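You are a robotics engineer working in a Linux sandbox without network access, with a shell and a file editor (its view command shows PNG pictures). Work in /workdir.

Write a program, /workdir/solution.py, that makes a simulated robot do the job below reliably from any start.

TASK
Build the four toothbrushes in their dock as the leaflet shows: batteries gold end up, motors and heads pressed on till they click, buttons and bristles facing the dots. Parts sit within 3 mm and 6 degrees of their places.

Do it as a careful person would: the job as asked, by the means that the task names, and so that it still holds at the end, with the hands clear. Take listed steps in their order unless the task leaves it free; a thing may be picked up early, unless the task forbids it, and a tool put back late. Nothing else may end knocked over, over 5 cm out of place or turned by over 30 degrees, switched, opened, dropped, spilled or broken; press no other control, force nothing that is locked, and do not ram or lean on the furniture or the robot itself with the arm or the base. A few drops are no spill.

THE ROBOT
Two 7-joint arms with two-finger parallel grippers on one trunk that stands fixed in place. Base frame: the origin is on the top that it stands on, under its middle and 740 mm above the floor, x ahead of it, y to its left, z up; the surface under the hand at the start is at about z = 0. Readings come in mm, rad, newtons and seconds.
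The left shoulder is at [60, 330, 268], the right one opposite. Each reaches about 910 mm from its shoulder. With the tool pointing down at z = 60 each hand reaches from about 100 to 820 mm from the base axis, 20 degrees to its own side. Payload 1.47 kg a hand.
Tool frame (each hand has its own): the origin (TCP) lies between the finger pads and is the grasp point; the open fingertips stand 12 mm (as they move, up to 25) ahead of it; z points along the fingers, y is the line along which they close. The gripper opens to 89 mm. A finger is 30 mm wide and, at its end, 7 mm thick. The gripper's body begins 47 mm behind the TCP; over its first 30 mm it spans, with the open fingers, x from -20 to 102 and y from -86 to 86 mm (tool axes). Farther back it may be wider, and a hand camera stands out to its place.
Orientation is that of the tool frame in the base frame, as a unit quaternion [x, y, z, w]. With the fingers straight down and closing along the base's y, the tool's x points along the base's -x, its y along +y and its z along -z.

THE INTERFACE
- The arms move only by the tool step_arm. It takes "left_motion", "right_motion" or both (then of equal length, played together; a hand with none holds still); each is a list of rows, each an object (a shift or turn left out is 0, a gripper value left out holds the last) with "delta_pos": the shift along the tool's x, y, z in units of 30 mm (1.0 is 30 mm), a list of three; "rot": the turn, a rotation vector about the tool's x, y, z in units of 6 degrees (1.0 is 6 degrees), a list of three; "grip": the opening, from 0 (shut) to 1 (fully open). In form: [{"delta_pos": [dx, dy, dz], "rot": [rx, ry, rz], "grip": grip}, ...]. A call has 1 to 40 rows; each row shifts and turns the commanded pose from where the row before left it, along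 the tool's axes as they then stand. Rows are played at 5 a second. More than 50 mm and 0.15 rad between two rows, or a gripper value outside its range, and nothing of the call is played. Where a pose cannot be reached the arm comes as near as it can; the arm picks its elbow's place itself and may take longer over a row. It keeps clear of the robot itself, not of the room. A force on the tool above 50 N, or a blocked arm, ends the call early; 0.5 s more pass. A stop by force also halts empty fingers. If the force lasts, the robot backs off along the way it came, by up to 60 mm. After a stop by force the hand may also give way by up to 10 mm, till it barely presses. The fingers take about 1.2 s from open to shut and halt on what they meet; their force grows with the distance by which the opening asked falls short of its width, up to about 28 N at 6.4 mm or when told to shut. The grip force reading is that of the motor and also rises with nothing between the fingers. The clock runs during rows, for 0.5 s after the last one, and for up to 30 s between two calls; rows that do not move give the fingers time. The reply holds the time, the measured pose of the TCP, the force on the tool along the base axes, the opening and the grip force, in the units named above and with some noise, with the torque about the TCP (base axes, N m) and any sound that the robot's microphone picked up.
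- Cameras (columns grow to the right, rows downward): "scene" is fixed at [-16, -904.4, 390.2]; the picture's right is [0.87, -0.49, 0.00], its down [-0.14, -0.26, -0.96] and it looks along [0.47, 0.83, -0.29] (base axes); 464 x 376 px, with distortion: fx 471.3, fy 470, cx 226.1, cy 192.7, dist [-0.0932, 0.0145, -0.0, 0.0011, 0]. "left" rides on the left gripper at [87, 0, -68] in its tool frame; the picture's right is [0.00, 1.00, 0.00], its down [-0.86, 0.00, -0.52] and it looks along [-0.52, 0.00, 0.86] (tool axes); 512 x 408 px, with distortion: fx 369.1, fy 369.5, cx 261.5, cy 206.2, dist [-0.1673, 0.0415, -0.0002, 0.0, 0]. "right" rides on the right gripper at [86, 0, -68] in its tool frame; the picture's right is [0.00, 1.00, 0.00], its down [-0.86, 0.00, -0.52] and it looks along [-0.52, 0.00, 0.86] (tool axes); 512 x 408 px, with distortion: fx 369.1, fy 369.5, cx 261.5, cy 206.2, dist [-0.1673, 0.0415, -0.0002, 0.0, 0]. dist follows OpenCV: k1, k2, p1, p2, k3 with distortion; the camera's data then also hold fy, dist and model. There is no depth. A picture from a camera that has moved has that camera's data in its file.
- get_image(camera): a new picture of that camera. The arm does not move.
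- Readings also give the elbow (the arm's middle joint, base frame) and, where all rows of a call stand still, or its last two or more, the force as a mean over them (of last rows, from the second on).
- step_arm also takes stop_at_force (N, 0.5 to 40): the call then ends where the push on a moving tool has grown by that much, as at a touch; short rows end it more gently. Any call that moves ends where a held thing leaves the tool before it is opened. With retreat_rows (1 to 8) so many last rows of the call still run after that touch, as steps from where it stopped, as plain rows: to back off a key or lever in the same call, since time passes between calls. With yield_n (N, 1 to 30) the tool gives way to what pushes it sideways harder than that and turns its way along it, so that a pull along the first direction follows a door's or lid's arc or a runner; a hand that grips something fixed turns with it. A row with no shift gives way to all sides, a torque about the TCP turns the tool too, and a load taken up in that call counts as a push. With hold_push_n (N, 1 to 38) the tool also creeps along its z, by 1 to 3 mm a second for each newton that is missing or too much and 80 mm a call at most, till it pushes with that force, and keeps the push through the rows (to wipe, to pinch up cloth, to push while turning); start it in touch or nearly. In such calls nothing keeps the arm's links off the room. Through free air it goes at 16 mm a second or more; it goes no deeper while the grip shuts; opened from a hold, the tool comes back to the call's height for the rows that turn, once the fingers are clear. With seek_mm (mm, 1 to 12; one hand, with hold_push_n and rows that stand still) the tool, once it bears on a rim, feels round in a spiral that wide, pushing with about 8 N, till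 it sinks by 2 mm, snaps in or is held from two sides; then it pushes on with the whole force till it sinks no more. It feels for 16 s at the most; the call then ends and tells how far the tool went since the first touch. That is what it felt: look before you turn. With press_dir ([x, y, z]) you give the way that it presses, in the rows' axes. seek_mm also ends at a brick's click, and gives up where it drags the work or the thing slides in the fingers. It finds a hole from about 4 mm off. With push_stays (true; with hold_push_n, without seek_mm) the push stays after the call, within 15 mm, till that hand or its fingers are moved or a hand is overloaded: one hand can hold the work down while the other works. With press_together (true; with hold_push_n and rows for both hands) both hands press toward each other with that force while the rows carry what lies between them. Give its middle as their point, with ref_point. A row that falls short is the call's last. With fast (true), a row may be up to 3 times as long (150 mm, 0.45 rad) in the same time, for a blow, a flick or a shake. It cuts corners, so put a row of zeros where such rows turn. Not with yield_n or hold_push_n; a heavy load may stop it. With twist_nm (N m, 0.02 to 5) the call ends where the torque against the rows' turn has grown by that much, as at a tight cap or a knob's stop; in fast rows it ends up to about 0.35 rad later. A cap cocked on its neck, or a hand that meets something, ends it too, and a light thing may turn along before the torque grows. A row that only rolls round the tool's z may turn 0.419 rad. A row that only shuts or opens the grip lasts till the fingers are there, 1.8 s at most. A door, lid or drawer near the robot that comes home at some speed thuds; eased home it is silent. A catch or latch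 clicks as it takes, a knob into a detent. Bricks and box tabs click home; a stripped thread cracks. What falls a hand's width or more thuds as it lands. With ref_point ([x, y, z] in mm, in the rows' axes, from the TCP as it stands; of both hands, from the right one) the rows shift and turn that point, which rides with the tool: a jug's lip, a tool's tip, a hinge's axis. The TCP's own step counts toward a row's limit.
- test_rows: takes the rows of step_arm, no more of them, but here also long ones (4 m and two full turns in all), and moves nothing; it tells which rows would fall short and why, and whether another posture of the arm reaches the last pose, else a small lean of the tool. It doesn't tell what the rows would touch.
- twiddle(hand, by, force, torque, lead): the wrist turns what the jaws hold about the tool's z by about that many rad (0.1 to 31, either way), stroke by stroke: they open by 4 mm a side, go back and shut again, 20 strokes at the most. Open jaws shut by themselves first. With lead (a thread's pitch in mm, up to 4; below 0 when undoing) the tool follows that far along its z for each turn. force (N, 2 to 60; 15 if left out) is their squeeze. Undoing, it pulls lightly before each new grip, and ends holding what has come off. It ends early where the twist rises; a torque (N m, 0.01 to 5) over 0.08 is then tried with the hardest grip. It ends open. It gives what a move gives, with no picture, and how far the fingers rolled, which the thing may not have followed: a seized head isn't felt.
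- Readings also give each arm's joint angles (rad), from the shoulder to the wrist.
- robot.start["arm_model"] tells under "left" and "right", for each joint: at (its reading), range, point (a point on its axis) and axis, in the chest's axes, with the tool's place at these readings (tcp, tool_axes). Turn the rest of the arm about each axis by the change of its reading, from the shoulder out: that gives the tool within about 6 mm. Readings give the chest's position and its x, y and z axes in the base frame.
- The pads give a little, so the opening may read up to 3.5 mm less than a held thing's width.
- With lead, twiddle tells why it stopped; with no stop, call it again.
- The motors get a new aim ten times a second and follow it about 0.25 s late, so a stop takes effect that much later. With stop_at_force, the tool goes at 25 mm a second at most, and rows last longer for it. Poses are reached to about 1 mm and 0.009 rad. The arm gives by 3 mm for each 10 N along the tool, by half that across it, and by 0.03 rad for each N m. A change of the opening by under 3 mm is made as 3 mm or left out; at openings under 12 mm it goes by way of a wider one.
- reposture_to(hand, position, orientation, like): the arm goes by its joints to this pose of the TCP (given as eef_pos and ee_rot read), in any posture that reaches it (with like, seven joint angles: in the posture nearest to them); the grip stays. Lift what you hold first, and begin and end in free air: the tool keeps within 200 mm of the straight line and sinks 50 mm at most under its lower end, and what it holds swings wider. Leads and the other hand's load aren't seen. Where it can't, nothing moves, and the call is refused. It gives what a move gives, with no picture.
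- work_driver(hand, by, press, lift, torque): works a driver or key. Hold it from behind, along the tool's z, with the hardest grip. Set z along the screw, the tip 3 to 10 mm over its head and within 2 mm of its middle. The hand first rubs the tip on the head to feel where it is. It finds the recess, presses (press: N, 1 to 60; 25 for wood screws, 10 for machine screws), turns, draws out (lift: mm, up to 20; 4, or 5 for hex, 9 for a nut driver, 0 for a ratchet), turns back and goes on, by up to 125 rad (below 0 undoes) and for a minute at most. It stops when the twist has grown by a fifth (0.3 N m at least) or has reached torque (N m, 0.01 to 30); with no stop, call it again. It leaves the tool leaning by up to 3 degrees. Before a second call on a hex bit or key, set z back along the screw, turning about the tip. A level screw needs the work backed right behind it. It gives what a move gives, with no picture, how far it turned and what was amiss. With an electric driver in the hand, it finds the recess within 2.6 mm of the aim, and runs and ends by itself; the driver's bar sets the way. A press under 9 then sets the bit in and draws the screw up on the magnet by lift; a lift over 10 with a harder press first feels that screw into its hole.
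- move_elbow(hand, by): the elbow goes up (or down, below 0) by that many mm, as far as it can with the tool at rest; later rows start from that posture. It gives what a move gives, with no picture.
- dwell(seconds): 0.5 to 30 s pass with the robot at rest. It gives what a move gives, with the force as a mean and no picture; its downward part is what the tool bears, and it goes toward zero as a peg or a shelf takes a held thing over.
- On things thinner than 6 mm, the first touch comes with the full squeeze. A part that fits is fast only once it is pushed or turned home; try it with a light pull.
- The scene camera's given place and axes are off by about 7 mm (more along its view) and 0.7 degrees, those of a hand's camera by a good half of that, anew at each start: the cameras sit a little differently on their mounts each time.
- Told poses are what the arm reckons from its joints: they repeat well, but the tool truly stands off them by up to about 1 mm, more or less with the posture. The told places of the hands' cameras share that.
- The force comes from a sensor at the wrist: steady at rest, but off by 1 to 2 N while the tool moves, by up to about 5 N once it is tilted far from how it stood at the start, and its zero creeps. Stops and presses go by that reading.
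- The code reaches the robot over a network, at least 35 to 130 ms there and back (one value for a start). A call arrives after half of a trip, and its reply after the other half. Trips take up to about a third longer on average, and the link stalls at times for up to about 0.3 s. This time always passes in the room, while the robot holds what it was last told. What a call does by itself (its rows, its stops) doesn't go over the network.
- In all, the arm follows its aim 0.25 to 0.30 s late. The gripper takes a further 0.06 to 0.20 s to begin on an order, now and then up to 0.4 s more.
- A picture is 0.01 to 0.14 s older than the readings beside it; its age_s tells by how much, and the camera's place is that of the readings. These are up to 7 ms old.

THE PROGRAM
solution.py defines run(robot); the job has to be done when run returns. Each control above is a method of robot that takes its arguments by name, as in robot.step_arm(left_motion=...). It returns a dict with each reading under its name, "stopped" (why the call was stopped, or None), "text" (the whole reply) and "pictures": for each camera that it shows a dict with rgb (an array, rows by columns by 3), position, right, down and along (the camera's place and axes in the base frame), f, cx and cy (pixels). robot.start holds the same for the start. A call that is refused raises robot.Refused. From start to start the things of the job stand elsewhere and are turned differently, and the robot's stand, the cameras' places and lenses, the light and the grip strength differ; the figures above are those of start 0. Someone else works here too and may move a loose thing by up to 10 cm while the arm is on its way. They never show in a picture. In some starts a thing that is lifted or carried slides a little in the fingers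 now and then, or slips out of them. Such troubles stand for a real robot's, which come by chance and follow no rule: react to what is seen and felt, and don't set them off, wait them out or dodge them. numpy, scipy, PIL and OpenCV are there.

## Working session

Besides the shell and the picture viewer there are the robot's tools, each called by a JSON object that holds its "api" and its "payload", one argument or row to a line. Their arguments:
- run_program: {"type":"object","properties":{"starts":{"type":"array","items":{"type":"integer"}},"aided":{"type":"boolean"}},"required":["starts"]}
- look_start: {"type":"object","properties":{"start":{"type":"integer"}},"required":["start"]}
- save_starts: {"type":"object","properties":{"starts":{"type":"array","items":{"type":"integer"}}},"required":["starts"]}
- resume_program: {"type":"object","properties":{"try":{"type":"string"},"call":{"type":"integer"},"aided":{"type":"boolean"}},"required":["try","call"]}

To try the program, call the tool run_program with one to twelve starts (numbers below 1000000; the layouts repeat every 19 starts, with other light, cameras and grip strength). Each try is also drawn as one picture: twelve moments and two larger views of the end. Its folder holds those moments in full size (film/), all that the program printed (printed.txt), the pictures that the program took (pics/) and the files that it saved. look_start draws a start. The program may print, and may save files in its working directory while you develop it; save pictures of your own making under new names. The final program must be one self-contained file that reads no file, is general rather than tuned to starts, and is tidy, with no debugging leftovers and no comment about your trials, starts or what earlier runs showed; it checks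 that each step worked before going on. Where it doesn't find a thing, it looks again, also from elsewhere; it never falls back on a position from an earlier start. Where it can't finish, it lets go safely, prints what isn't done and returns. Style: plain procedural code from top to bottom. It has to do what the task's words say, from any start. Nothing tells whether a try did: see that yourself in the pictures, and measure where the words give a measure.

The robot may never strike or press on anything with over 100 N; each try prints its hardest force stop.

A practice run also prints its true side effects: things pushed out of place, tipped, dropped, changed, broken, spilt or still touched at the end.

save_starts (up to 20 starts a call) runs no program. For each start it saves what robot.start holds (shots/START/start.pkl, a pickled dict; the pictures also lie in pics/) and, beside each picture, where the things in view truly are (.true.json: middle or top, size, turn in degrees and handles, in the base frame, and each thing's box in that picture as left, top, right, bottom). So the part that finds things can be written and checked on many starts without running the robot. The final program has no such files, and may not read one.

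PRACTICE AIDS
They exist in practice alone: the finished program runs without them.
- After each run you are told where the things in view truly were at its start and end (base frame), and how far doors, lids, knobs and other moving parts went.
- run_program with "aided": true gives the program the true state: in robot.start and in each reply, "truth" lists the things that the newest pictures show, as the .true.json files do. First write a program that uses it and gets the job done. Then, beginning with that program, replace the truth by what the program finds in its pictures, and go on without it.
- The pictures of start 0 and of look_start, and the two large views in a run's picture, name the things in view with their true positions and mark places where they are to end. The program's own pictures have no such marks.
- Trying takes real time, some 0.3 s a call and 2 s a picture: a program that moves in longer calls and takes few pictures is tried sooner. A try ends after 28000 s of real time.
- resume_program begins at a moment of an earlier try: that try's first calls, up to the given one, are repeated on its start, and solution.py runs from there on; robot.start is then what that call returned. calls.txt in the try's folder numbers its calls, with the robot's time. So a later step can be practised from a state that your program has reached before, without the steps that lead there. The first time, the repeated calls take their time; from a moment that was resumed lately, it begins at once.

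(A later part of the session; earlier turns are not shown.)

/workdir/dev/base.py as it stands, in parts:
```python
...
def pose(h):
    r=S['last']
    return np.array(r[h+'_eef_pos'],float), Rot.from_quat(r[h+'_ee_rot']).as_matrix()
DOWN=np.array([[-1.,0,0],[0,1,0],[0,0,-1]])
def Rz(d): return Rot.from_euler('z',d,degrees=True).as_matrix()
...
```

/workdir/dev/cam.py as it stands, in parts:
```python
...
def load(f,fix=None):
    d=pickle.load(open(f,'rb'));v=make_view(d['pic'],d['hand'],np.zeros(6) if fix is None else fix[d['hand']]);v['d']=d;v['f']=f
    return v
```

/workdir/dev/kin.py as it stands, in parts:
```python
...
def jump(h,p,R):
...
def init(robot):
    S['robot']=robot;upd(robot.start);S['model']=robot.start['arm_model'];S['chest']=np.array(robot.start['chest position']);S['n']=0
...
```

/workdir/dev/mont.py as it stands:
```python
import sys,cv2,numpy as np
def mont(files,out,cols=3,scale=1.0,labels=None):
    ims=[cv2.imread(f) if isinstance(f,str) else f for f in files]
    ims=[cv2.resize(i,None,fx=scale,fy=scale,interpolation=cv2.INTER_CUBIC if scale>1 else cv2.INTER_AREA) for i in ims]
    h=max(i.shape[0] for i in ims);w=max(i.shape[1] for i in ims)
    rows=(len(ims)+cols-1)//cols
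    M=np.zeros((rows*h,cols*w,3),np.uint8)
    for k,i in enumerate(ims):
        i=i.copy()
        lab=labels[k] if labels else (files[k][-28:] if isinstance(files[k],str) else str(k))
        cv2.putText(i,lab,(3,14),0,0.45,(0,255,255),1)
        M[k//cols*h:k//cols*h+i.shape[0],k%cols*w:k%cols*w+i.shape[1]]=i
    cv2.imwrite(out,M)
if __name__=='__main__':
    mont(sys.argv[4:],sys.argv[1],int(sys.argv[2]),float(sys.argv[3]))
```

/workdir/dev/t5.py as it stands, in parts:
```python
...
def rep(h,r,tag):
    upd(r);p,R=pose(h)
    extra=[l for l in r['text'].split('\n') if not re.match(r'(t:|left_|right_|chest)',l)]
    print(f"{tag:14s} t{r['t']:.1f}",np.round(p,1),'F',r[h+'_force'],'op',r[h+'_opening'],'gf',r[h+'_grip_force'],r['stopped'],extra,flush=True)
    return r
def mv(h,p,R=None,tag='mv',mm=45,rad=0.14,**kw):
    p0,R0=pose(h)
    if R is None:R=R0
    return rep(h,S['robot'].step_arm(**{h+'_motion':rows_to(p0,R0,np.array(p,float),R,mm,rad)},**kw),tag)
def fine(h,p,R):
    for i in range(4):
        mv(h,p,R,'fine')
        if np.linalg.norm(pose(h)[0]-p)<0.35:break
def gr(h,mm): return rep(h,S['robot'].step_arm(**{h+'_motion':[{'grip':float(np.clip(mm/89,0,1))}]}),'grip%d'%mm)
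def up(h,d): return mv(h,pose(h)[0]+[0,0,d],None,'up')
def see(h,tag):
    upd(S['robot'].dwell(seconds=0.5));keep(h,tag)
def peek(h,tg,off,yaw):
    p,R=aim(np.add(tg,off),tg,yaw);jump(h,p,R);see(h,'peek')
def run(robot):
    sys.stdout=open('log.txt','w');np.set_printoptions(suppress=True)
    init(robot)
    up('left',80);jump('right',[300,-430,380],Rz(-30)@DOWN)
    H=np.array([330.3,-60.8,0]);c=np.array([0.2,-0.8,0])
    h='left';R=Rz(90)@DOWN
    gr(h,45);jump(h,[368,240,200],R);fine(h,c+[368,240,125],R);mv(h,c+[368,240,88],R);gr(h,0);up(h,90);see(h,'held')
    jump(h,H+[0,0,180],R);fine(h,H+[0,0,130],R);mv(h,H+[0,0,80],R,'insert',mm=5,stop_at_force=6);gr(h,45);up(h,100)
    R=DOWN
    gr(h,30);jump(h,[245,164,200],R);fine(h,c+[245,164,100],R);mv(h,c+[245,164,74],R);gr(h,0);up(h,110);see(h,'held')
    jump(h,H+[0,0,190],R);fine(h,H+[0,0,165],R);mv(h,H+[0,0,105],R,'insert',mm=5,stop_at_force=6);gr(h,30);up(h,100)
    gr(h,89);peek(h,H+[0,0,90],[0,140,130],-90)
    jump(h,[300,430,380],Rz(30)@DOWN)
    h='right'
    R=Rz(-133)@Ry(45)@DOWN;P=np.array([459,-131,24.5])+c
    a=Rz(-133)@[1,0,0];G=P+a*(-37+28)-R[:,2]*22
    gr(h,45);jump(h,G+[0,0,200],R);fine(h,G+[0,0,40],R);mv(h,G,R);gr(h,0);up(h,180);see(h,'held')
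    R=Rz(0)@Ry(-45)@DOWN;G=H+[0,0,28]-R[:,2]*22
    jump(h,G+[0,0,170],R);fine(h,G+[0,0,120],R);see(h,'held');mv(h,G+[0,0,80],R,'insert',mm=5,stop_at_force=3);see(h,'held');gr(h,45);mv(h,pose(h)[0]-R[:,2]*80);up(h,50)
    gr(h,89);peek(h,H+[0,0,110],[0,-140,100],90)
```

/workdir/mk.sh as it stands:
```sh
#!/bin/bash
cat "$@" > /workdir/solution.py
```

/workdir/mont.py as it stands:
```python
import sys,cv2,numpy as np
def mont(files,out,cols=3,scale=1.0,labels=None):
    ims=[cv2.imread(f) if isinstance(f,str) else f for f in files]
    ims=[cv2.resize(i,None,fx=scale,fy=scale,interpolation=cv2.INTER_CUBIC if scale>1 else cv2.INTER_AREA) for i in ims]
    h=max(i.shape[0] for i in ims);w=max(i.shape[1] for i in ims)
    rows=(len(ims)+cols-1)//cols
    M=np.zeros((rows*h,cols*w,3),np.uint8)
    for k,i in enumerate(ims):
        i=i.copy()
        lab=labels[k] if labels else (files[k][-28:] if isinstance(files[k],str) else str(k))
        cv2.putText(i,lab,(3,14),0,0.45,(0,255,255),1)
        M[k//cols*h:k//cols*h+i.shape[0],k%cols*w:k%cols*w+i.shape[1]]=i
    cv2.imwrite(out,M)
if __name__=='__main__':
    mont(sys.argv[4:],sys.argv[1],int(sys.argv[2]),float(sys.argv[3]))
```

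```bash
cd /workdir && cut -c1-220 runs/010_start0/log.txt; cat > dev/sheet.py <<'E'
import sys,glob,pickle,cv2
sys.path.insert(0,'/workdir/dev')
from mont import mont
fs=sorted(glob.glob(sys.argv[1]))
mont([pickle.load(open(f,'rb'))['pic']['rgb'][:,:,::-1].copy() for f in fs],'/workdir/v/a.png',int(sys.argv[2]),float(sys.argv[3]))
E
python3 dev/sheet.py 'runs/010_start0/*.pkl' 4 0.8
```

```text
up             t1.0 [435.2 157.2 355.8] F [0.0, 0.3, 0.2] op 88.8 gf 0.2 None ["left joints allow a turn about the tool's z of: [0.349, -5.76]"]
right jump [ 300. -430.  380.] err [0.7 0.8 0.2] t 3.1 q [ 0.56 -0.9  -0.5   2.18 -0.39  1.78 -2.48] dq [ 0. -0.  0.  0. -0. -0. -0.] None
grip45         t4.8 [434.9 157.  354.6] F [-0.1, 0.1, -0.2] op 45.3 gf 0.1 None ["left joints allow a turn about the tool's z of: [0.349, -5.76]"]
left jump [368. 240. 200.] err [-0.4  0.  -0.5] t 7.1 q [ 0.28 -0.48  0.    2.58 -0.    1.04 -1.29] dq [ 0.01 -0.01 -0.    0.01 -0.   -0.    0.01] None
fine           t8.2 [367.5 239.5 125.5] F [0.0, 0.2, -0.2] op 45.3 gf 0.1 None ["left joints allow a turn about the tool's z of: [2.618, -5.061]"]
fine           t9.0 [368.6 238.6 124.8] F [0.2, 0.1, -0.1] op 45.3 gf 0.1 None ["left joints allow a turn about the tool's z of: [2.618, -5.061]"]
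fine           t9.8 [368.6 238.5 124.8] F [0.0, 0.1, -0.1] op 45.3 gf 0.0 None ["left joints allow a turn about the tool's z of: [2.618, -5.061]"]
fine           t10.6 [368.3 240.3 125. ] F [0.0, 0.0, 0.0] op 45.3 gf 0.1 None ["left joints allow a turn about the tool's z of: [2.618, -5.061]"]
mv             t11.4 [367.9 239.3  88.5] F [-0.1, 0.0, -0.1] op 45.3 gf 0.1 None ["left joints allow a turn about the tool's z of: [1.92, -5.061]"]
grip0          t12.8 [367.8 239.4  88.4] F [0.3, 0.0, 0.3] op 24.8 gf 27.5 None ["left joints allow a turn about the tool's z of: [1.92, -5.061]"]
up             t13.9 [367.5 239.4 178.3] F [0.3, 0.0, -0.1] op 24.8 gf 27.9 None ["left joints allow a turn about the tool's z of: [2.618, -5.061]"]
left jump [330. -61. 180.] err [ 0.1  0.9 -0.3] t 17.4 q [ 0.97  0.07  0.    2.1   0.    0.97 -0.61] dq [-0.13  0.    0.13 -0.   -0.02  0.    0.01] None
fine           t19.2 [330.7 -61.9 131. ] F [0.0, 0.1, -0.3] op 24.8 gf 27.8 None ["left joints allow a turn about the tool's z of: [2.443, -3.665]"]
fine           t20.1 [329.2 -61.5 129.8] F [0.0, 0.0, -0.4] op 24.8 gf 28.5 None ["left joints allow a turn about the tool's z of: [2.443, -3.665]"]
fine           t20.9 [331.5 -60.2 129.6] F [0.1, 0.1, -0.2] op 24.8 gf 27.8 None ["left joints allow a turn about the tool's z of: [2.443, -3.665]"]
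fine           t21.7 [329.7 -60.7 130.4] F [0.0, 0.1, -0.3] op 24.8 gf 28.3 None ["left joints allow a turn about the tool's z of: [2.443, -3.665]"]
insert         t24.1 [330.  -61.1  96.5] F [-0.3, 0.4, 0.9] op 24.8 gf 27.4 stopped in row 9 (left hand): the force on the tool changed by as much as was asked; the commanded pose now lies on the row's line, as far along
grip45         t25.3 [329.9 -61.1  96.4] F [0.0, 0.1, 0.0] op 44.9 gf 0.1 None ["left joints allow a turn about the tool's z of: [2.618, -3.84]"]
up             t26.6 [330.3 -60.2 196.2] F [-0.1, -0.2, -0.3] op 44.9 gf 0.0 None ["left joints allow a turn about the tool's z of: [2.443, -3.665]"]
grip30         t27.8 [330.7 -60.1 196. ] F [0.1, 0.0, 0.0] op 29.9 gf 0.0 None ["left joints allow a turn about the tool's z of: [2.443, -3.665]"]
left jump [245. 164. 200.] err [ 0.5 -0.1  0.7] t 30.6 q [ 0.73 -0.8   0.    2.77 -0.    1.17 -2.41] dq [-0.    0.    0.   -0.    0.    0.   -0.01] None
fine           t31.9 [244.3 164.4  98.9] F [0.0, -0.1, -0.1] op 29.9 gf 0.1 None ["left joints allow a turn about the tool's z of: [1.396, -6.283]"]
fine           t32.7 [245.9 162.3 100.3] F [0.1, 0.2, 0.0] op 29.9 gf 0.0 None ["left joints allow a turn about the tool's z of: [1.396, -6.283]"]
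fine           t33.5 [244.8 162.8 100. ] F [0.1, 0.1, 0.0] op 29.9 gf 0.0 None ["left joints allow a turn about the tool's z of: [1.396, -6.283]"]
fine           t34.3 [245.2 163.5 100.2] F [0.1, 0.1, 0.0] op 29.9 gf 0.0 None ["left joints allow a turn about the tool's z of: [1.396, -6.283]"]
mv             t35.1 [245.1 162.8  73.7] F [-0.2, 0.2, -0.2] op 29.9 gf 0.0 None ["left joints allow a turn about the tool's z of: [1.396, -5.585]"]
grip0          t36.5 [244.9 162.9  73.4] F [0.1, 0.2, 0.0] op 14.0 gf 27.7 None ["left joints allow a turn about the tool's z of: [1.396, -5.585]"]
up             t37.7 [245.4 163.6 183.5] F [0.1, 0.2, -0.3] op 14.0 gf 28.0 None ["left joints allow a turn about the tool's z of: [1.745, -6.283]"]
left jump [330. -61. 190.] err [-0.2  0.8  0.7] t 41.4 q [ 0.97  0.06  0.    2.09  0.    1.   -2.18] dq [-0.07 -0.    0.07  0.   -0.    0.    0.  ] None
fine           t43.1 [331.  -61.4 164.2] F [0.0, 0.2, -0.1] op 14.0 gf 28.0 None ["left joints allow a turn about the tool's z of: [0.873, -5.236]"]
fine           t43.9 [330.  -60.9 165.3] F [0.1, 0.2, -0.3] op 14.0 gf 28.0 None ["left joints allow a turn about the tool's z of: [0.873, -5.236]"]
fine           t44.7 [330.1 -60.9 165.2] F [0.1, 0.1, -0.3] op 14.0 gf 28.6 None ["left joints allow a turn about the tool's z of: [0.873, -5.236]"]
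insert         t47.6 [330.4 -61.7 123.5] F [0.1, 0.3, 0.4] op 14.0 gf 28.2 stopped in row 12 (left hand): the force on the tool changed by as much as was asked; the commanded pose now lies on the row's line, as far along
grip30         t48.8 [330.6 -60.9 123.5] F [0.2, 0.1, -0.2] op 29.7 gf 0.0 None ["left joints allow a turn about the tool's z of: [0.873, -5.236]"]
up             t50.0 [330.  -60.4 222.8] F [0.1, 0.2, -0.1] op 29.7 gf 0.1 None ["left joints allow a turn about the tool's z of: [0.873, -5.236]"]
grip89         t51.6 [330.3 -60.8 223.3] F [0.1, 0.2, -0.1] op 88.8 gf 0.0 None ["left joints allow a turn about the tool's z of: [0.873, -5.236]"]
left jump [330. -29. 197.] err [ 0.3 -0.6  0.2] t 57.2 q [ 0.84 -0.22  0.    2.49  0.55  0.6   1.99] dq [-0.    0.    0.01 -0.    0.01 -0.   -0.  ] None
left jump [300. 430. 380.] err [ 0.1 -0.1  0.2] t 64.1 q [ 0.55 -0.9  -0.5   2.18 -0.39  1.78 -2.48] dq [ 0. -0.  0.  0. -0.  0.  0.] None
grip45         t66.5 [ 300.3 -430.   380. ] F [0.0, 0.5, -0.3] op 45.3 gf 0.1 None ["right joints allow a turn about the tool's z of: [6.283, -1.745]"]
right jump [ 455. -137.  240.] err [-0.5 -0.2 -0.6] t 69.1 q [ 0.46 -0.44  0.    2.69  1.07  0.29 -1.31] dq [-0.01 -0.    0.    0.   -0.01 -0.    0.01] None
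fine           t70.5 [ 456.  -136.5   80.8] F [0.7, -0.1, -0.6] op 45.3 gf 0.0 None ["right joints allow a turn about the tool's z of: [5.585, -0.524]"]
fine           t71.3 [ 454.8 -136.3   79.8] F [0.7, -0.1, -0.5] op 45.3 gf 0.1 None ["right joints allow a turn about the tool's z of: [5.585, -0.524]"]
fine           t72.2 [ 454.2 -137.3   79.7] F [0.7, -0.3, -0.7] op 45.3 gf 0.0 None ["right joints allow a turn about the tool's z of: [5.585, -0.524]"]
fine           t73.0 [ 454.9 -136.3   80.8] F [0.5, 0.0, -0.8] op 45.3 gf 0.0 None ["right joints allow a turn about the tool's z of: [5.585, -0.524]"]
mv             t74.7 [ 454.4 -135.    39.4] F [0.9, -0.2, -0.6] op 45.3 gf 0.1 None ["right joints allow a turn about the tool's z of: [6.283, -0.349]"]
grip0          t76.1 [ 454.7 -135.1   40.5] F [0.8, -0.3, 1.8] op 24.8 gf 28.7 None ["right joints allow a turn about the tool's z of: [6.283, -0.349]"]
up             t78.3 [ 455.4 -135.4  218.7] F [0.6, -0.2, -0.8] op 24.8 gf 27.5 None ["right joints allow a turn about the tool's z of: [4.538, -3.491]"]
right jump [315. -61. 214.] err [ 0.3 -0.1 -0.5] t 82.9 q [ 1.12 -0.53  0.    2.75 -1.04  0.83 -1.32] dq [ 0.02 -0.   -0.02  0.   -0.01  0.    0.  ] None
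fine           t84.0 [314.  -60.9 163.8] F [0.9, -0.2, -0.4] op 24.8 gf 28.1 None ["right joints allow a turn about the tool's z of: [5.585, -1.92]"]
fine           t84.8 [315.4 -60.5 163.3] F [1.2, -0.2, -0.3] op 24.8 gf 28.2 None ["right joints allow a turn about the tool's z of: [5.585, -1.92]"]
fine           t85.6 [314.7 -60.3 163.7] F [0.7, -0.1, -0.1] op 24.8 gf 27.2 None ["right joints allow a turn about the tool's z of: [5.585, -1.92]"]
fine           t86.4 [314.9 -61.5 164.1] F [0.7, -0.2, -0.4] op 24.8 gf 28.0 None ["right joints allow a turn about the tool's z of: [5.585, -1.92]"]
insert         t89.5 [315.  -60.8 142.7] F [0.7, 0.2, 0.7] op 24.8 gf 27.5 stopped in row 7 (right hand): the force on the tool changed by as much as was asked; the commanded pose now lies on the row's line, as far along
grip45         t91.8 [314.9 -60.8 142.6] F [0.8, 0.0, -0.2] op 44.9 gf 0.1 None ["right joints allow a turn about the tool's z of: [5.411, -1.92]"]
mv             t92.9 [257.6 -61.  199. ] F [1.2, 0.0, 0.2] op 44.9 gf 0.1 None ["right joints allow a turn about the tool's z of: [5.76, -1.92]"]
up             t93.9 [257.6 -61.1 249.5] F [0.9, -0.1, -0.3] op 44.9 gf 0.0 None ["right joints allow a turn about the tool's z of: [5.934, -1.745]"]
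grip89         t95.6 [257.7 -60.9 249.5] F [1.0, -0.2, -0.3] op 88.8 gf 0.0 None ["right joints allow a turn about the tool's z of: [5.934, -1.745]"]
right jump [330. -91. 201.] err [ 0.9 -0.2 -0.6] t 99.7 q [ 0.49 -0.52  0.    2.73  0.75  0.79  1.56] dq [-0.    0.    0.   -0.    0.   -0.   -0.01] None
```

View /workdir/v/a.png

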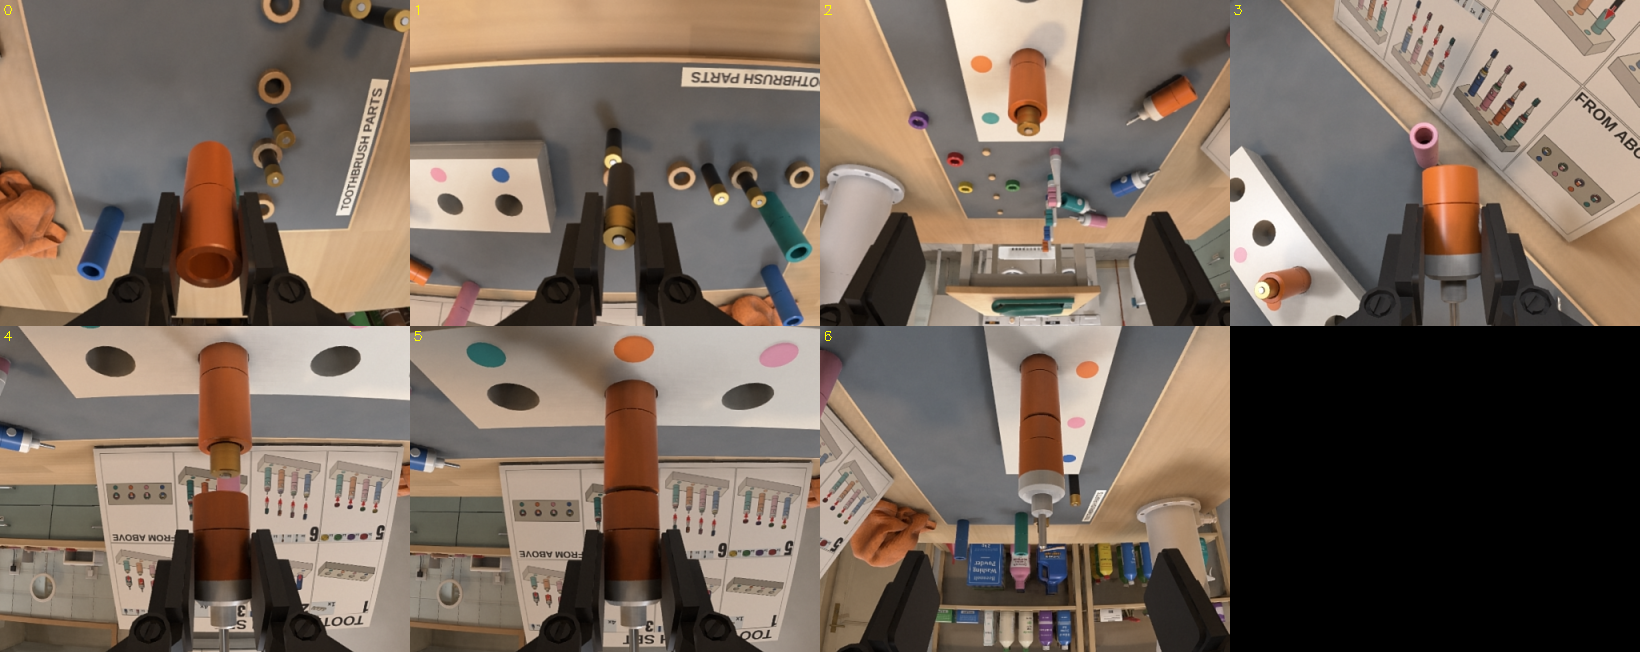

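```bash
cd /workdir && tail -3 runs/010_start0/calls.txt | cut -c1-200; python3 - <<'E'
s=open('dev/t5.py').read()
s=s[:s.index("def run(robot)")].replace("(t:|left_|right_|chest)","(t:|left|right|chest)")
open('dev/lib.py','w').write(s)
open('dev/t6.py','w').write('''
def run(robot):
    sys.stdout=open('log.txt','w');np.set_printoptions(suppress=True)
    print(robot.start.keys())
    if 'arm_model' not in robot.start: robot.start['arm_model']=pickle.load(open('/workdir/shots/0/start.pkl','rb'))['arm_model']
    if 'chest position' not in robot.start:
        robot.start.update({k:v for k,v in robot.dwell(seconds=0.5).items()})
    init(robot)
    H=np.array([330.3,-60.8,0]);c=np.array([0.2,-0.8,0]);h='right'
    up(h,60);gr(h,45);R=Rz(180)@DOWN
    jump(h,H+[0,0,230],R);fine(h,H+[0,0,190],R);see(h,'above');mv(h,H+[0,0,145],R);gr(h,0);see(h,'held')
    for i in range(2):
        r=mv(h,pose(h)[0],Rz(-45)@pose(h)[1],'twist');print(r[h+'_wrist_torque'])
    R=pose(h)[1];see(h,'held')
    for i in range(12):
        r=rep(h,robot.step_arm(right_motion=[{'delta_pos':[0,0,.75/30]}]),'press')
    see(h,'held')
    mv(h,H+[0,0,150],R);see(h,'held');mv(h,H+[0,0,140],R,stop_at_force=3)
    r=mv(h,pose(h)[0],Rz(-30)@pose(h)[1],'twist');print(r[h+'_wrist_torque']);see(h,'held')
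    gr(h,45);up(h,100)
    R=Rz(90)@DOWN;gr(h,36);jump(h,[211,-157,200],R);fine(h,c+[211,-157,60],R);mv(h,c+[211,-157,38.5],R);gr(h,0);up(h,170);see(h,'held')
    R=DOWN;jump(h,H+[0,0,240],R);fine(h,H+[0,0,205],R);mv(h,H+[0,0,160],R,'insert',mm=5,stop_at_force=4);see(h,'held');gr(h,30);up(h,80)
    jump(h,[362,-406,220],R);fine(h,c+[362,-406,120],R);see(h,'above');mv(h,c+[362,-406,65],R);gr(h,0);mv(h,c+[362,-406,95],R,'lift',mm=5,stop_at_force=20);see(h,'held');up(h,160)
    jump(h,H+[0,0,260],R);fine(h,H+[0,0,232],R);see(h,'held');mv(h,H+[0,0,195],R,'insert',mm=5,stop_at_force=3);see(h,'held')
    for i in range(12):
        r=rep(h,robot.step_arm(right_motion=[{'delta_pos':[0,0,.75/30]}]),'press')
    see(h,'held')
    up(h,12);see(h,'held');mv(h,H+[0,0,195],R,'insert',mm=5,stop_at_force=3)
    gr(h,30);up(h,100);gr(h,89);peek(h,H+[0,0,150],[0,-140,140],90)
''')
E
./mk.sh dev/base.py dev/kin.py dev/lib.py dev/t6.py
```

```text
70 99.7 s reposture_to
71 100.8 s dwell
72 100.8 s get_image
```

{"api": "resume_program", "payload": {
  "try": "010_start0",
  "call": 71,
  "aided": true
}}

```text
start 0: the program ran to its end; ended at 221 s after 106 calls; force stops 0; side effects: none; picture: runs/011_start0/film.png
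truly, at the start (base frame, mm): blue brush handle middle [473.0, 361.0, 51.0], turned 11.0 degrees; toothbrush battery middle [276.0, 158.0, 37.0], turned -45.0 degrees; yellow name ring middle [234.0, -310.0, 17.0], turned 172.0 degrees; pink brush handle middle [509.0, -49.0, 51.0], turned 148.0 degrees; toothbrush battery middle [313.0, 249.0, 37.0], turned -119.0 degrees; green name ring middle [305.0, -305.0, 17.0], turned 94.0 degrees; orange brush handle middle [368.0, 240.0, 51.0], turned 146.0 degrees; toothbrush battery middle [317.0, 284.0, 37.0], turned -90.0 degrees; purple name ring middle [211.0, -157.0, 17.0], turned 160.0 degrees; teal brush handle middle [353.0, 321.0, 51.0], turned -176.0 degrees; toothbrush battery middle [245.0, 164.0, 37.0], turned 81.0 degrees; red name ring middle [235.0, -234.0, 17.0], turned 25.0 degrees; blue brush motor middle [483.0, -279.0, 25.0], turned 50.0 degrees; blue brush head middle [360.0, -344.0, 50.0], turned -90.0 degrees; pink brush motor middle [434.0, -418.0, 25.0], turned 159.0 degrees; pink brush head middle [360.0, -220.0, 50.0], turned -90.0 degrees
truly, at the end (base frame, mm): blue brush handle middle [473.0, 361.0, 51.0], turned 11.0 degrees; toothbrush battery middle [276.0, 158.0, 37.0], turned -45.0 degrees; yellow name ring middle [234.0, -310.0, 17.0], turned 173.0 degrees; pink brush handle middle [509.0, -49.0, 51.0], turned 148.0 degrees; toothbrush battery middle [313.0, 249.0, 37.0], turned -119.0 degrees; green name ring middle [305.0, -305.0, 17.0], turned 94.0 degrees; orange brush handle middle [330.0, -61.0, 59.0], turned 116.0 degrees; toothbrush battery middle [317.0, 284.0, 37.0], turned -90.0 degrees; purple name ring middle [330.0, -60.0, 149.0], turned 70.0 degrees; teal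 brush handle middle [353.0, 321.0, 51.0], turned -176.0 degrees; red name ring middle [235.0, -234.0, 17.0], turned 25.0 degrees; blue brush motor middle [481.0, -278.0, 24.0], turned 138.0 degrees; blue brush head middle [360.0, -344.0, 50.0], turned -90.0 degrees; pink brush motor middle [433.0, -420.0, 24.0], turned -112.0 degrees; pink brush head middle [360.0, -220.0, 50.0], turned -94.0 degrees; orange brush motor middle [330.0, -61.0, 135.0], turned 68.0 degrees
```

```bash
cd /workdir && cut -c1-420 runs/011_start0/log.txt | sed 's/None \[\]//' ; python3 dev/sheet.py 'runs/011_start0/*.pkl' 5 0.65
```

```text
dict_keys(['stopped', 'text', 't', 'left_eef_pos', 'left_ee_rot', 'left_force', 'left_mean force', 'left_wrist_torque', 'left_opening', 'left_grip_force', 'left_joint angles', 'left_elbow', 'right_eef_pos', 'right_ee_rot', 'right_force', 'right_mean force', 'right_wrist_torque', 'right_opening', 'right_grip_force', 'right_joint angles', 'right_elbow', 'chest position', 'chest axes', 'truth', 'pictures', 'arm_model'])
up             t101.8 [330.4 -90.3 261.2] F [0.2, 0.3, -0.4] op 88.8 gf 0.0 
grip45         t103.4 [330.5 -90.2 261.1] F [0.2, 0.1, -0.5] op 45.5 gf 0.1 
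right jump [330. -61. 230.] err [ 0.2  0.8 -0.1] t 105.2 q [ 0.78 -0.29  0.    2.34 -0.    1.1   0.78] dq [-0.04  0.    0.04 -0.    0.01  0.   -0.01] None
fine           t106.0 [330.2 -61.4 189.5] F [0.0, 0.1, -0.5] op 45.5 gf 0.0 
fine           t106.9 [330.2 -60.4 190.4] F [0.0, 0.2, -0.3] op 45.5 gf 0.1 
fine           t107.7 [331.  -60.7 190.4] F [-0.1, 0.4, -0.5] op 45.5 gf 0.1 
fine           t108.5 [329.7 -61.2 189.2] F [0.0, 0.1, -0.4] op 45.5 gf 0.1 
mv             t110.6 [329.9 -61.1 145.1] F [0.0, 0.4, -0.3] op 45.5 gf 0.1 
grip0          t112.0 [330.  -61.2 145.2] F [0.0, 0.5, 0.0] op 24.8 gf 27.8 
twist          t115.0 [330.2 -61.4 145.3] F [-0.1, 0.4, -0.1] op 24.8 gf 28.3 
[-0.03, -0.01, 0.0]
twist          t116.8 [330.  -61.2 145.3] F [0.0, 0.5, 0.0] op 24.8 gf 27.8 
[-0.05, 0.02, 0.0]
press          t118.8 [330.2 -61.  145.1] F [-0.2, 0.2, 1.9] op 24.8 gf 27.8 
press          t119.6 [330.4 -60.8 145. ] F [-0.5, 0.1, 4.2] op 24.8 gf 28.1 
press          t120.4 [330.5 -60.5 144.8] F [-0.4, 0.1, 4.2] op 24.8 gf 27.5 
press          t121.2 [331.  -60.1 144.8] F [-0.8, -0.2, 5.8] op 24.8 gf 27.6 
press          t122.0 [331.5 -60.2 144.8] F [-1.0, -0.2, 7.5] op 24.8 gf 27.9 
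press          t122.8 [331.5 -60.1 144.8] F [-1.0, -0.1, 7.5] op 24.8 gf 27.7 
press          t123.7 [331.4 -59.5 144.7] F [-0.8, -0.6, 9.2] op 24.8 gf 27.9 
press          t124.5 [331.5 -59.8 144.7] F [-0.6, -0.3, 10.9] op 24.8 gf 28.8 
press          t125.3 [331.9 -59.2 144.6] F [-1.0, -0.4, 12.2] op 24.8 gf 27.9 
press          t126.1 [331.8 -59.2 144.6] F [-1.0, -0.3, 12.3] op 24.8 gf 28.1 
press          t126.9 [331.8 -59.4 143.6] F [-3.1, -1.0, 13.9] op 24.8 gf 27.3 None ['heard: snap']
press          t127.7 [331.9 -59.3 143.6] F [-3.5, -1.2, 15.5] op 24.8 gf 27.6 
mv             t129.7 [329.9 -60.9 144. ] F [1.0, 2.3, 3.1] op 24.8 gf 28.0 
mv             t131.8 [329.4 -62.2 144.2] F [0.5, 1.3, 0.6] op 24.8 gf 27.9 stopped in row 1 (right hand): the force on the tool changed by as much as was asked; the commanded pose now lies on the row's line, as far along as the tool got ["stopped in row 1 (right hand): the force on the tool changed by as much as was asked; the commanded pose now lies on the row's line, as far along as the tool got"]
twist          t133.3 [328.8 -61.8 144. ] F [1.6, 2.4, -0.3] op 24.8 gf 28.0 
[0.23, -0.12, 0.02]
grip45         t135.6 [328.1 -62.9 143.9] F [-0.1, 0.0, 0.0] op 44.4 gf 0.1 
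up             t136.8 [328.2 -62.5 243.9] F [0.2, 0.1, -0.4] op 44.4 gf 0.2 
grip36         t138.1 [328.6 -62.4 243. ] F [0.0, 0.1, -0.1] op 35.6 gf 0.2 
right jump [ 211. -157.  200.] err [ 0.   0.5 -0.6] t 139.7 q [ 0.85 -0.89  0.    2.82 -0.    1.21  2.42] dq [-0.06  0.    0.05  0.    0.04 -0.   -0.04] None
fine           t141.1 [ 210.8 -158.7   60.2] F [-0.2, -0.1, -0.2] op 35.6 gf 0.1 
fine           t141.9 [ 211.6 -157.2   59.3] F [-0.2, 0.1, -0.2] op 35.6 gf 0.1 
fine           t142.7 [ 211.2 -157.8   60.7] F [0.0, -0.4, -0.3] op 35.6 gf 0.0 
fine           t143.6 [ 211.2 -157.6   59.5] F [-0.2, 0.0, -0.2] op 35.6 gf 0.0 
mv             t144.4 [ 211.1 -158.1   38.5] F [-0.2, 0.2, -0.4] op 35.6 gf 0.2 
grip0          t145.8 [ 211.1 -158.1   38.6] F [0.1, 0.2, -0.2] op 20.7 gf 28.0 
up             t147.2 [ 210.4 -158.4  208.5] F [0.1, 0.1, -0.4] op 20.7 gf 27.7 
right jump [330. -61. 240.] err [ 0.2  0.2 -0.5] t 154.4 q [ 0.78 -0.3   0.    2.32 -0.    1.13 -2.36] dq [ 0.03  0.   -0.02 -0.   -0.    0.    0.01] None
fine           t155.4 [330.5 -61.  205.6] F [-0.1, 0.0, -0.3] op 20.7 gf 27.9 
fine           t156.2 [330.5 -60.9 204.6] F [-0.1, 0.0, -0.3] op 20.7 gf 28.1 
fine           t157.0 [330.5 -60.8 204.5] F [0.0, 0.0, -0.4] op 20.7 gf 28.7 
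fine           t157.9 [329.7 -60.3 205.4] F [0.1, 0.2, -0.4] op 20.7 gf 27.5 
insert         t160.4 [330.6 -60.4 171. ] F [0.1, 0.2, 0.5] op 20.7 gf 27.6 stopped in row 10 (right hand): the force on the tool changed by as much as was asked; the commanded pose now lies on the row's line, as far along as the tool got ["stopped in row 10 (right hand): the force on the tool changed by as much as was asked; the commanded pose now lies on the row's line, as far along as the tool got"]
grip30         t162.5 [330.5 -60.6 170.9] F [0.1, 0.0, -0.2] op 29.9 gf 0.0 
up             t163.5 [330.8 -61.8 250.8] F [0.1, -0.1, -0.6] op 29.9 gf 0.0 
right jump [ 362. -406.  220.] err [ 0.4  0.4 -1. ] t 169.9 q [-0.82 -0.62  0.5   2.55  0.31  1.17  2.62] dq [-0.  0.  0.  0.  0. -0. -0.] None
fine           t171.1 [ 362.2 -406.6  120.4] F [-0.2, 0.1, -0.9] op 29.9 gf 0.1 
fine           t171.9 [ 361.6 -407.3  120.2] F [0.1, 0.0, -0.6] op 29.9 gf 0.1 
fine           t172.8 [ 362.8 -406.9  120. ] F [0.0, 0.1, -0.3] op 29.9 gf 0.0 
fine           t173.6 [ 362.  -406.5  120.3] F [0.0, 0.0, -0.2] op 29.9 gf 0.0 
mv             t176.5 [ 362.  -407.    64.9] F [-0.1, 0.2, -0.3] op 29.9 gf 0.3 
grip0          t177.9 [ 362.  -406.9   64.8] F [-0.2, 0.3, -0.2] op 11.5 gf 27.4 
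lift           t180.0 [ 362.3 -407.5   95.3] F [-0.4, 0.0, -0.6] op 11.5 gf 28.0 
up             t182.7 [ 362.1 -406.8  255.3] F [-0.1, 0.1, -0.4] op 11.5 gf 27.9 
right jump [330. -61. 260.] err [ 0.  -0.1  0.1] t 189.0 q [ 0.78 -0.32  0.    2.27 -0.    1.19 -2.36] dq [-0.02 -0.    0.01 -0.    0.01  0.   -0.01] None
fine           t190.0 [329.8 -61.4 231.9] F [-0.3, 0.2, -0.2] op 11.5 gf 27.8 
fine           t190.8 [330.6 -60.7 231.9] F [-0.2, 0.2, -0.4] op 11.5 gf 27.8 
insert         t193.5 [330.7 -60.5 218.8] F [0.1, 0.2, -1.1] op 11.5 gf 28.0 stopped in row 5 (right hand): the force on the tool changed by as much as was asked; the commanded pose now lies on the row's line, as far along as the tool got ["stopped in row 5 (right hand): the force on the tool changed by as much as was asked; the commanded pose now lies on the row's line, as far along as the tool got"]
press          t195.5 [330.9 -60.4 219. ] F [0.0, 0.2, -1.2] op 11.5 gf 28.1 
press          t196.3 [330.9 -60.5 217.4] F [0.1, 0.3, -1.1] op 11.5 gf 27.9 
press          t197.1 [330.9 -60.5 217.3] F [0.0, 0.2, -1.1] op 11.5 gf 28.2 
press          t197.9 [331.  -60.3 216.6] F [0.0, 0.0, 0.5] op 11.5 gf 28.1 
press          t198.8 [331.1 -60.3 216.6] F [0.0, -0.2, 1.9] op 11.5 gf 28.1 
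press          t199.6 [331.  -60.3 216.3] F [0.0, -0.1, 2.0] op 11.5 gf 27.6 
press          t200.4 [330.9 -60.4 214.5] F [0.1, -0.1, 1.9] op 11.5 gf 27.7 
press          t201.2 [330.9 -60.4 214.2] F [0.0, -0.1, 2.0] op 11.5 gf 27.8 
press          t202.0 [331.  -60.4 213.1] F [0.1, -0.1, 3.0] op 11.5 gf 27.7 
press          t202.8 [331.  -60.4 213.1] F [-0.1, -0.1, 2.8] op 11.5 gf 28.3 
press          t203.7 [331.  -60.7 212.7] F [-0.1, 0.1, 4.1] op 11.5 gf 28.2 
press          t204.5 [331.4 -60.4 212.5] F [-0.4, -0.2, 5.4] op 11.5 gf 27.9 
up             t207.2 [330.9 -60.2 222.5] F [-0.2, 0.2, -1.1] op 11.5 gf 28.1 
insert         t209.7 [330.7 -60.7 212.2] F [0.2, 0.1, 0.1] op 11.5 gf 27.6 stopped in row 4 (right hand): the force on the tool changed by as much as was asked; the commanded pose now lies on the row's line, as far along as the tool got ["stopped in row 4 (right hand): the force on the tool changed by as much as was asked; the commanded pose now lies on the row's line, as far along as the tool got"]
grip30         t211.0 [330.6 -60.7 212.1] F [0.1, 0.1, -0.2] op 29.9 gf 0.1 
up             t213.1 [330.4 -60.5 311.2] F [0.0, 0.1, -0.1] op 29.9 gf 0.1 
grip89         t214.7 [330.4 -60.5 311. ] F [-0.1, 0.1, -0.2] op 88.3 gf 0.0 
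right jump [330. -94. 263.] err [-0.2 -0.1 -0.3] t 220.2 q [ 0.52 -0.58  0.    2.55  0.43  0.99  1.89] dq [-0.04 -0.    0.03  0.    0.02  0.01 -0.02] None
```

View /workdir/v/a.png

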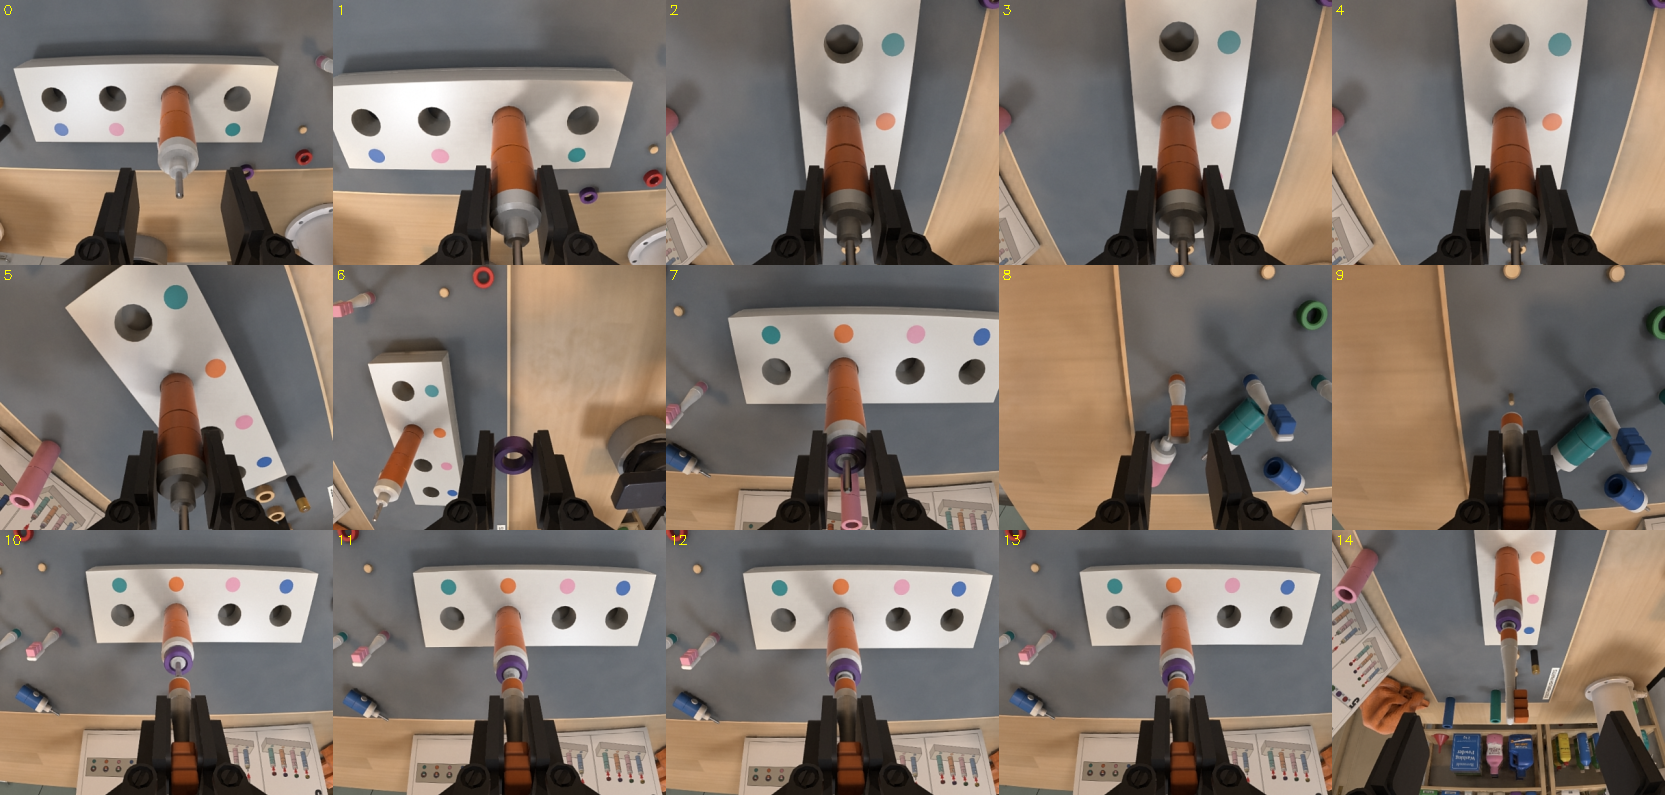

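```bash
cd /workdir && tail -22 runs/011_start0/calls.txt | cut -c1-100; cat > dev/t6.py <<'E'
def run(robot):
    sys.stdout=open('log.txt','w');np.set_printoptions(suppress=True)
    init(robot)
    H=np.array([330.3,-60.8,0]);c=np.array([0.2,-0.8,0]);h='right';R=DOWN
    for f in (6,9,12,15,18,22):
        r=rep(h,robot.step_arm(right_motion=[{}]*5,hold_push_n=f),'push%d'%f)
        if 'heard' in r['text']:break
    see(h,'held')
    gr(h,30);up(h,100);gr(h,89);peek(h,H+[0,0,150],[0,-140,140],90)
    up(h,100);gr(h,0);jump(h,[322,-190,300],DOWN);mv(h,[322,-180,55],DOWN);see(h,'dock')
    for i in range(8):
        mv(h,pose(h)[0]+[0,4,0],DOWN,'side',mm=2,stop_at_force=12)
    see(h,'dock')
E
./mk.sh dev/base.py dev/kin.py dev/lib.py dev/t6.py
```

```text
156 197.1 s step_arm
157 197.9 s step_arm
158 198.8 s step_arm
159 199.6 s step_arm
160 200.4 s step_arm
161 201.2 s step_arm
162 202.0 s step_arm
163 202.8 s step_arm
164 203.7 s step_arm
165 204.5 s step_arm
166 205.5 s dwell
167 205.6 s get_image
168 207.2 s step_arm
169 208.3 s dwell
170 208.3 s get_image
171 209.7 s step_arm
172 211.0 s step_arm
173 213.1 s step_arm
174 214.7 s step_arm
175 220.2 s reposture_to
176 221.3 s dwell
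177 221.3 s get_image
```

{"api": "resume_program", "payload": {
  "try": "011_start0",
  "call": 171,
  "aided": true
}}

```text
start 0: the program ran to its end; ended at 251 s after 28 calls; force stops 0; side effects: wb dock is still touched; picture: runs/012_start0/film.png
truly, at the start (base frame, mm): blue brush handle middle [473.0, 361.0, 51.0], turned 11.0 degrees; toothbrush battery middle [276.0, 158.0, 37.0], turned -45.0 degrees; yellow name ring middle [234.0, -310.0, 17.0], turned 172.0 degrees; pink brush handle middle [509.0, -49.0, 51.0], turned 148.0 degrees; toothbrush battery middle [313.0, 249.0, 37.0], turned -119.0 degrees; green name ring middle [305.0, -305.0, 17.0], turned 94.0 degrees; orange brush handle middle [368.0, 240.0, 51.0], turned 146.0 degrees; toothbrush battery middle [317.0, 284.0, 37.0], turned -90.0 degrees; purple name ring middle [211.0, -157.0, 17.0], turned 160.0 degrees; teal brush handle middle [353.0, 321.0, 51.0], turned -176.0 degrees; toothbrush battery middle [245.0, 164.0, 37.0], turned 81.0 degrees; red name ring middle [235.0, -234.0, 17.0], turned 25.0 degrees; blue brush motor middle [483.0, -279.0, 25.0], turned 50.0 degrees; blue brush head middle [360.0, -344.0, 50.0], turned -90.0 degrees; pink brush motor middle [434.0, -418.0, 25.0], turned 159.0 degrees; pink brush head middle [360.0, -220.0, 50.0], turned -90.0 degrees
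truly, at the end (base frame, mm): blue brush handle middle [473.0, 361.0, 51.0], turned 11.0 degrees; toothbrush battery middle [276.0, 158.0, 37.0], turned -45.0 degrees; yellow name ring middle [234.0, -310.0, 17.0], turned 172.0 degrees; pink brush handle middle [509.0, -49.0, 51.0], turned 148.0 degrees; toothbrush battery middle [313.0, 249.0, 37.0], turned -119.0 degrees; green name ring middle [305.0, -305.0, 17.0], turned 94.0 degrees; orange brush handle middle [330.0, -43.0, 59.0], turned 116.0 degrees; toothbrush battery middle [317.0, 284.0, 37.0], turned -90.0 degrees; teal brush handle middle [353.0, 321.0, 51.0], turned -176.0 degrees; red name ring middle [235.0, -234.0, 17.0], turned 25.0 degrees; blue brush motor middle [481.0, -278.0, 24.0], turned 138.0 degrees; blue brush head middle [360.0, -344.0, 50.0], turned -90.0 degrees; pink brush motor middle [433.0, -420.0, 24.0], turned -112.0 degrees; pink brush head middle [360.0, -220.0, 50.0], turned -94.0 degrees; orange brush motor middle [330.0, -43.0, 135.0], turned 68.0 degrees; orange brush head middle [327.0, -43.0, 192.0], turned -90.0 degrees
```

```bash
cd /workdir && cut -c1-520 runs/012_start0/log.txt | sed 's/None \[\]//' ; python3 dev/sheet.py 'runs/012_start0/*.pkl' 4 0.8
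```

```text
push6          t211.4 [331.9 -59.4 212.2] F [-0.1, -0.1, 5.9] op 11.5 gf 28.0 
push9          t213.0 [332.6 -59.1 211.3] F [0.0, -0.5, 8.8] op 11.5 gf 27.6 
push12         t214.7 [332.8 -58.5 210.6] F [0.0, -0.8, 11.7] op 11.5 gf 28.1 
push15         t216.3 [332.4 -57.9 206.3] F [-0.6, -0.5, 13.5] op 11.5 gf 27.8 None ['heard: snap']
grip30         t219.1 [332.3 -58.1 206.6] F [0.0, 0.0, -0.5] op 29.9 gf 0.1 
up             t220.5 [331.1 -60.  297. ] F [-0.1, 0.2, -0.3] op 29.9 gf 0.0 
grip89         t222.1 [331.1 -59.9 297.1] F [0.0, 0.3, -0.2] op 88.3 gf 0.1 
right jump [330. -94. 263.] err [0.  0.4 0.6] t 228.5 q [ 0.52 -0.58  0.    2.55  0.43  0.99  1.89] dq [-0.05 -0.    0.04 -0.    0.03  0.01 -0.03] None
up             t230.8 [329.4 -93.9 362.9] F [0.2, 0.4, -0.6] op 88.3 gf 0.2 
grip0          t232.8 [330.1 -93.1 363.1] F [0.2, 0.3, -0.6] op 0.0 gf 22.3 
right jump [ 322. -190.  300.] err [-0.3 -0.1  0. ] t 238.8 q [ 0.49 -0.63  0.    2.39 -0.    1.38 -2.65] dq [ 0.05 -0.   -0.04 -0.   -0.02  0.    0.02] None
mv             t240.6 [ 321.4 -180.4   54.8] F [-0.2, 0.0, -0.5] op 0.0 gf 22.1 
side           t242.7 [ 322.5 -175.5   55. ] F [0.0, 0.0, -0.3] op 0.0 gf 22.1 
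side           t243.8 [ 322.9 -171.8   54.8] F [-0.1, -0.1, -0.2] op 0.0 gf 22.6 
side           t244.8 [ 322.7 -168.1   54.8] F [0.9, -2.0, -0.3] op 0.0 gf 22.8 
side           t245.8 [ 322.7 -166.6   54.7] F [0.3, -8.9, 2.5] op 0.0 gf 23.5 
side           t246.8 [ 322.  -162.2   54.9] F [0.6, -7.1, 1.8] op 0.0 gf 23.1 
side           t247.8 [ 321.7 -159.5   54.9] F [-1.4, -11.1, 4.1] op 0.0 gf 22.4 
side           t248.8 [ 321.9 -154.4   54.9] F [-0.4, -7.4, 2.3] op 0.0 gf 22.6 
side           t249.9 [ 321.8 -151.4   54.7] F [0.2, -9.9, 2.6] op 0.0 gf 22.4 
```

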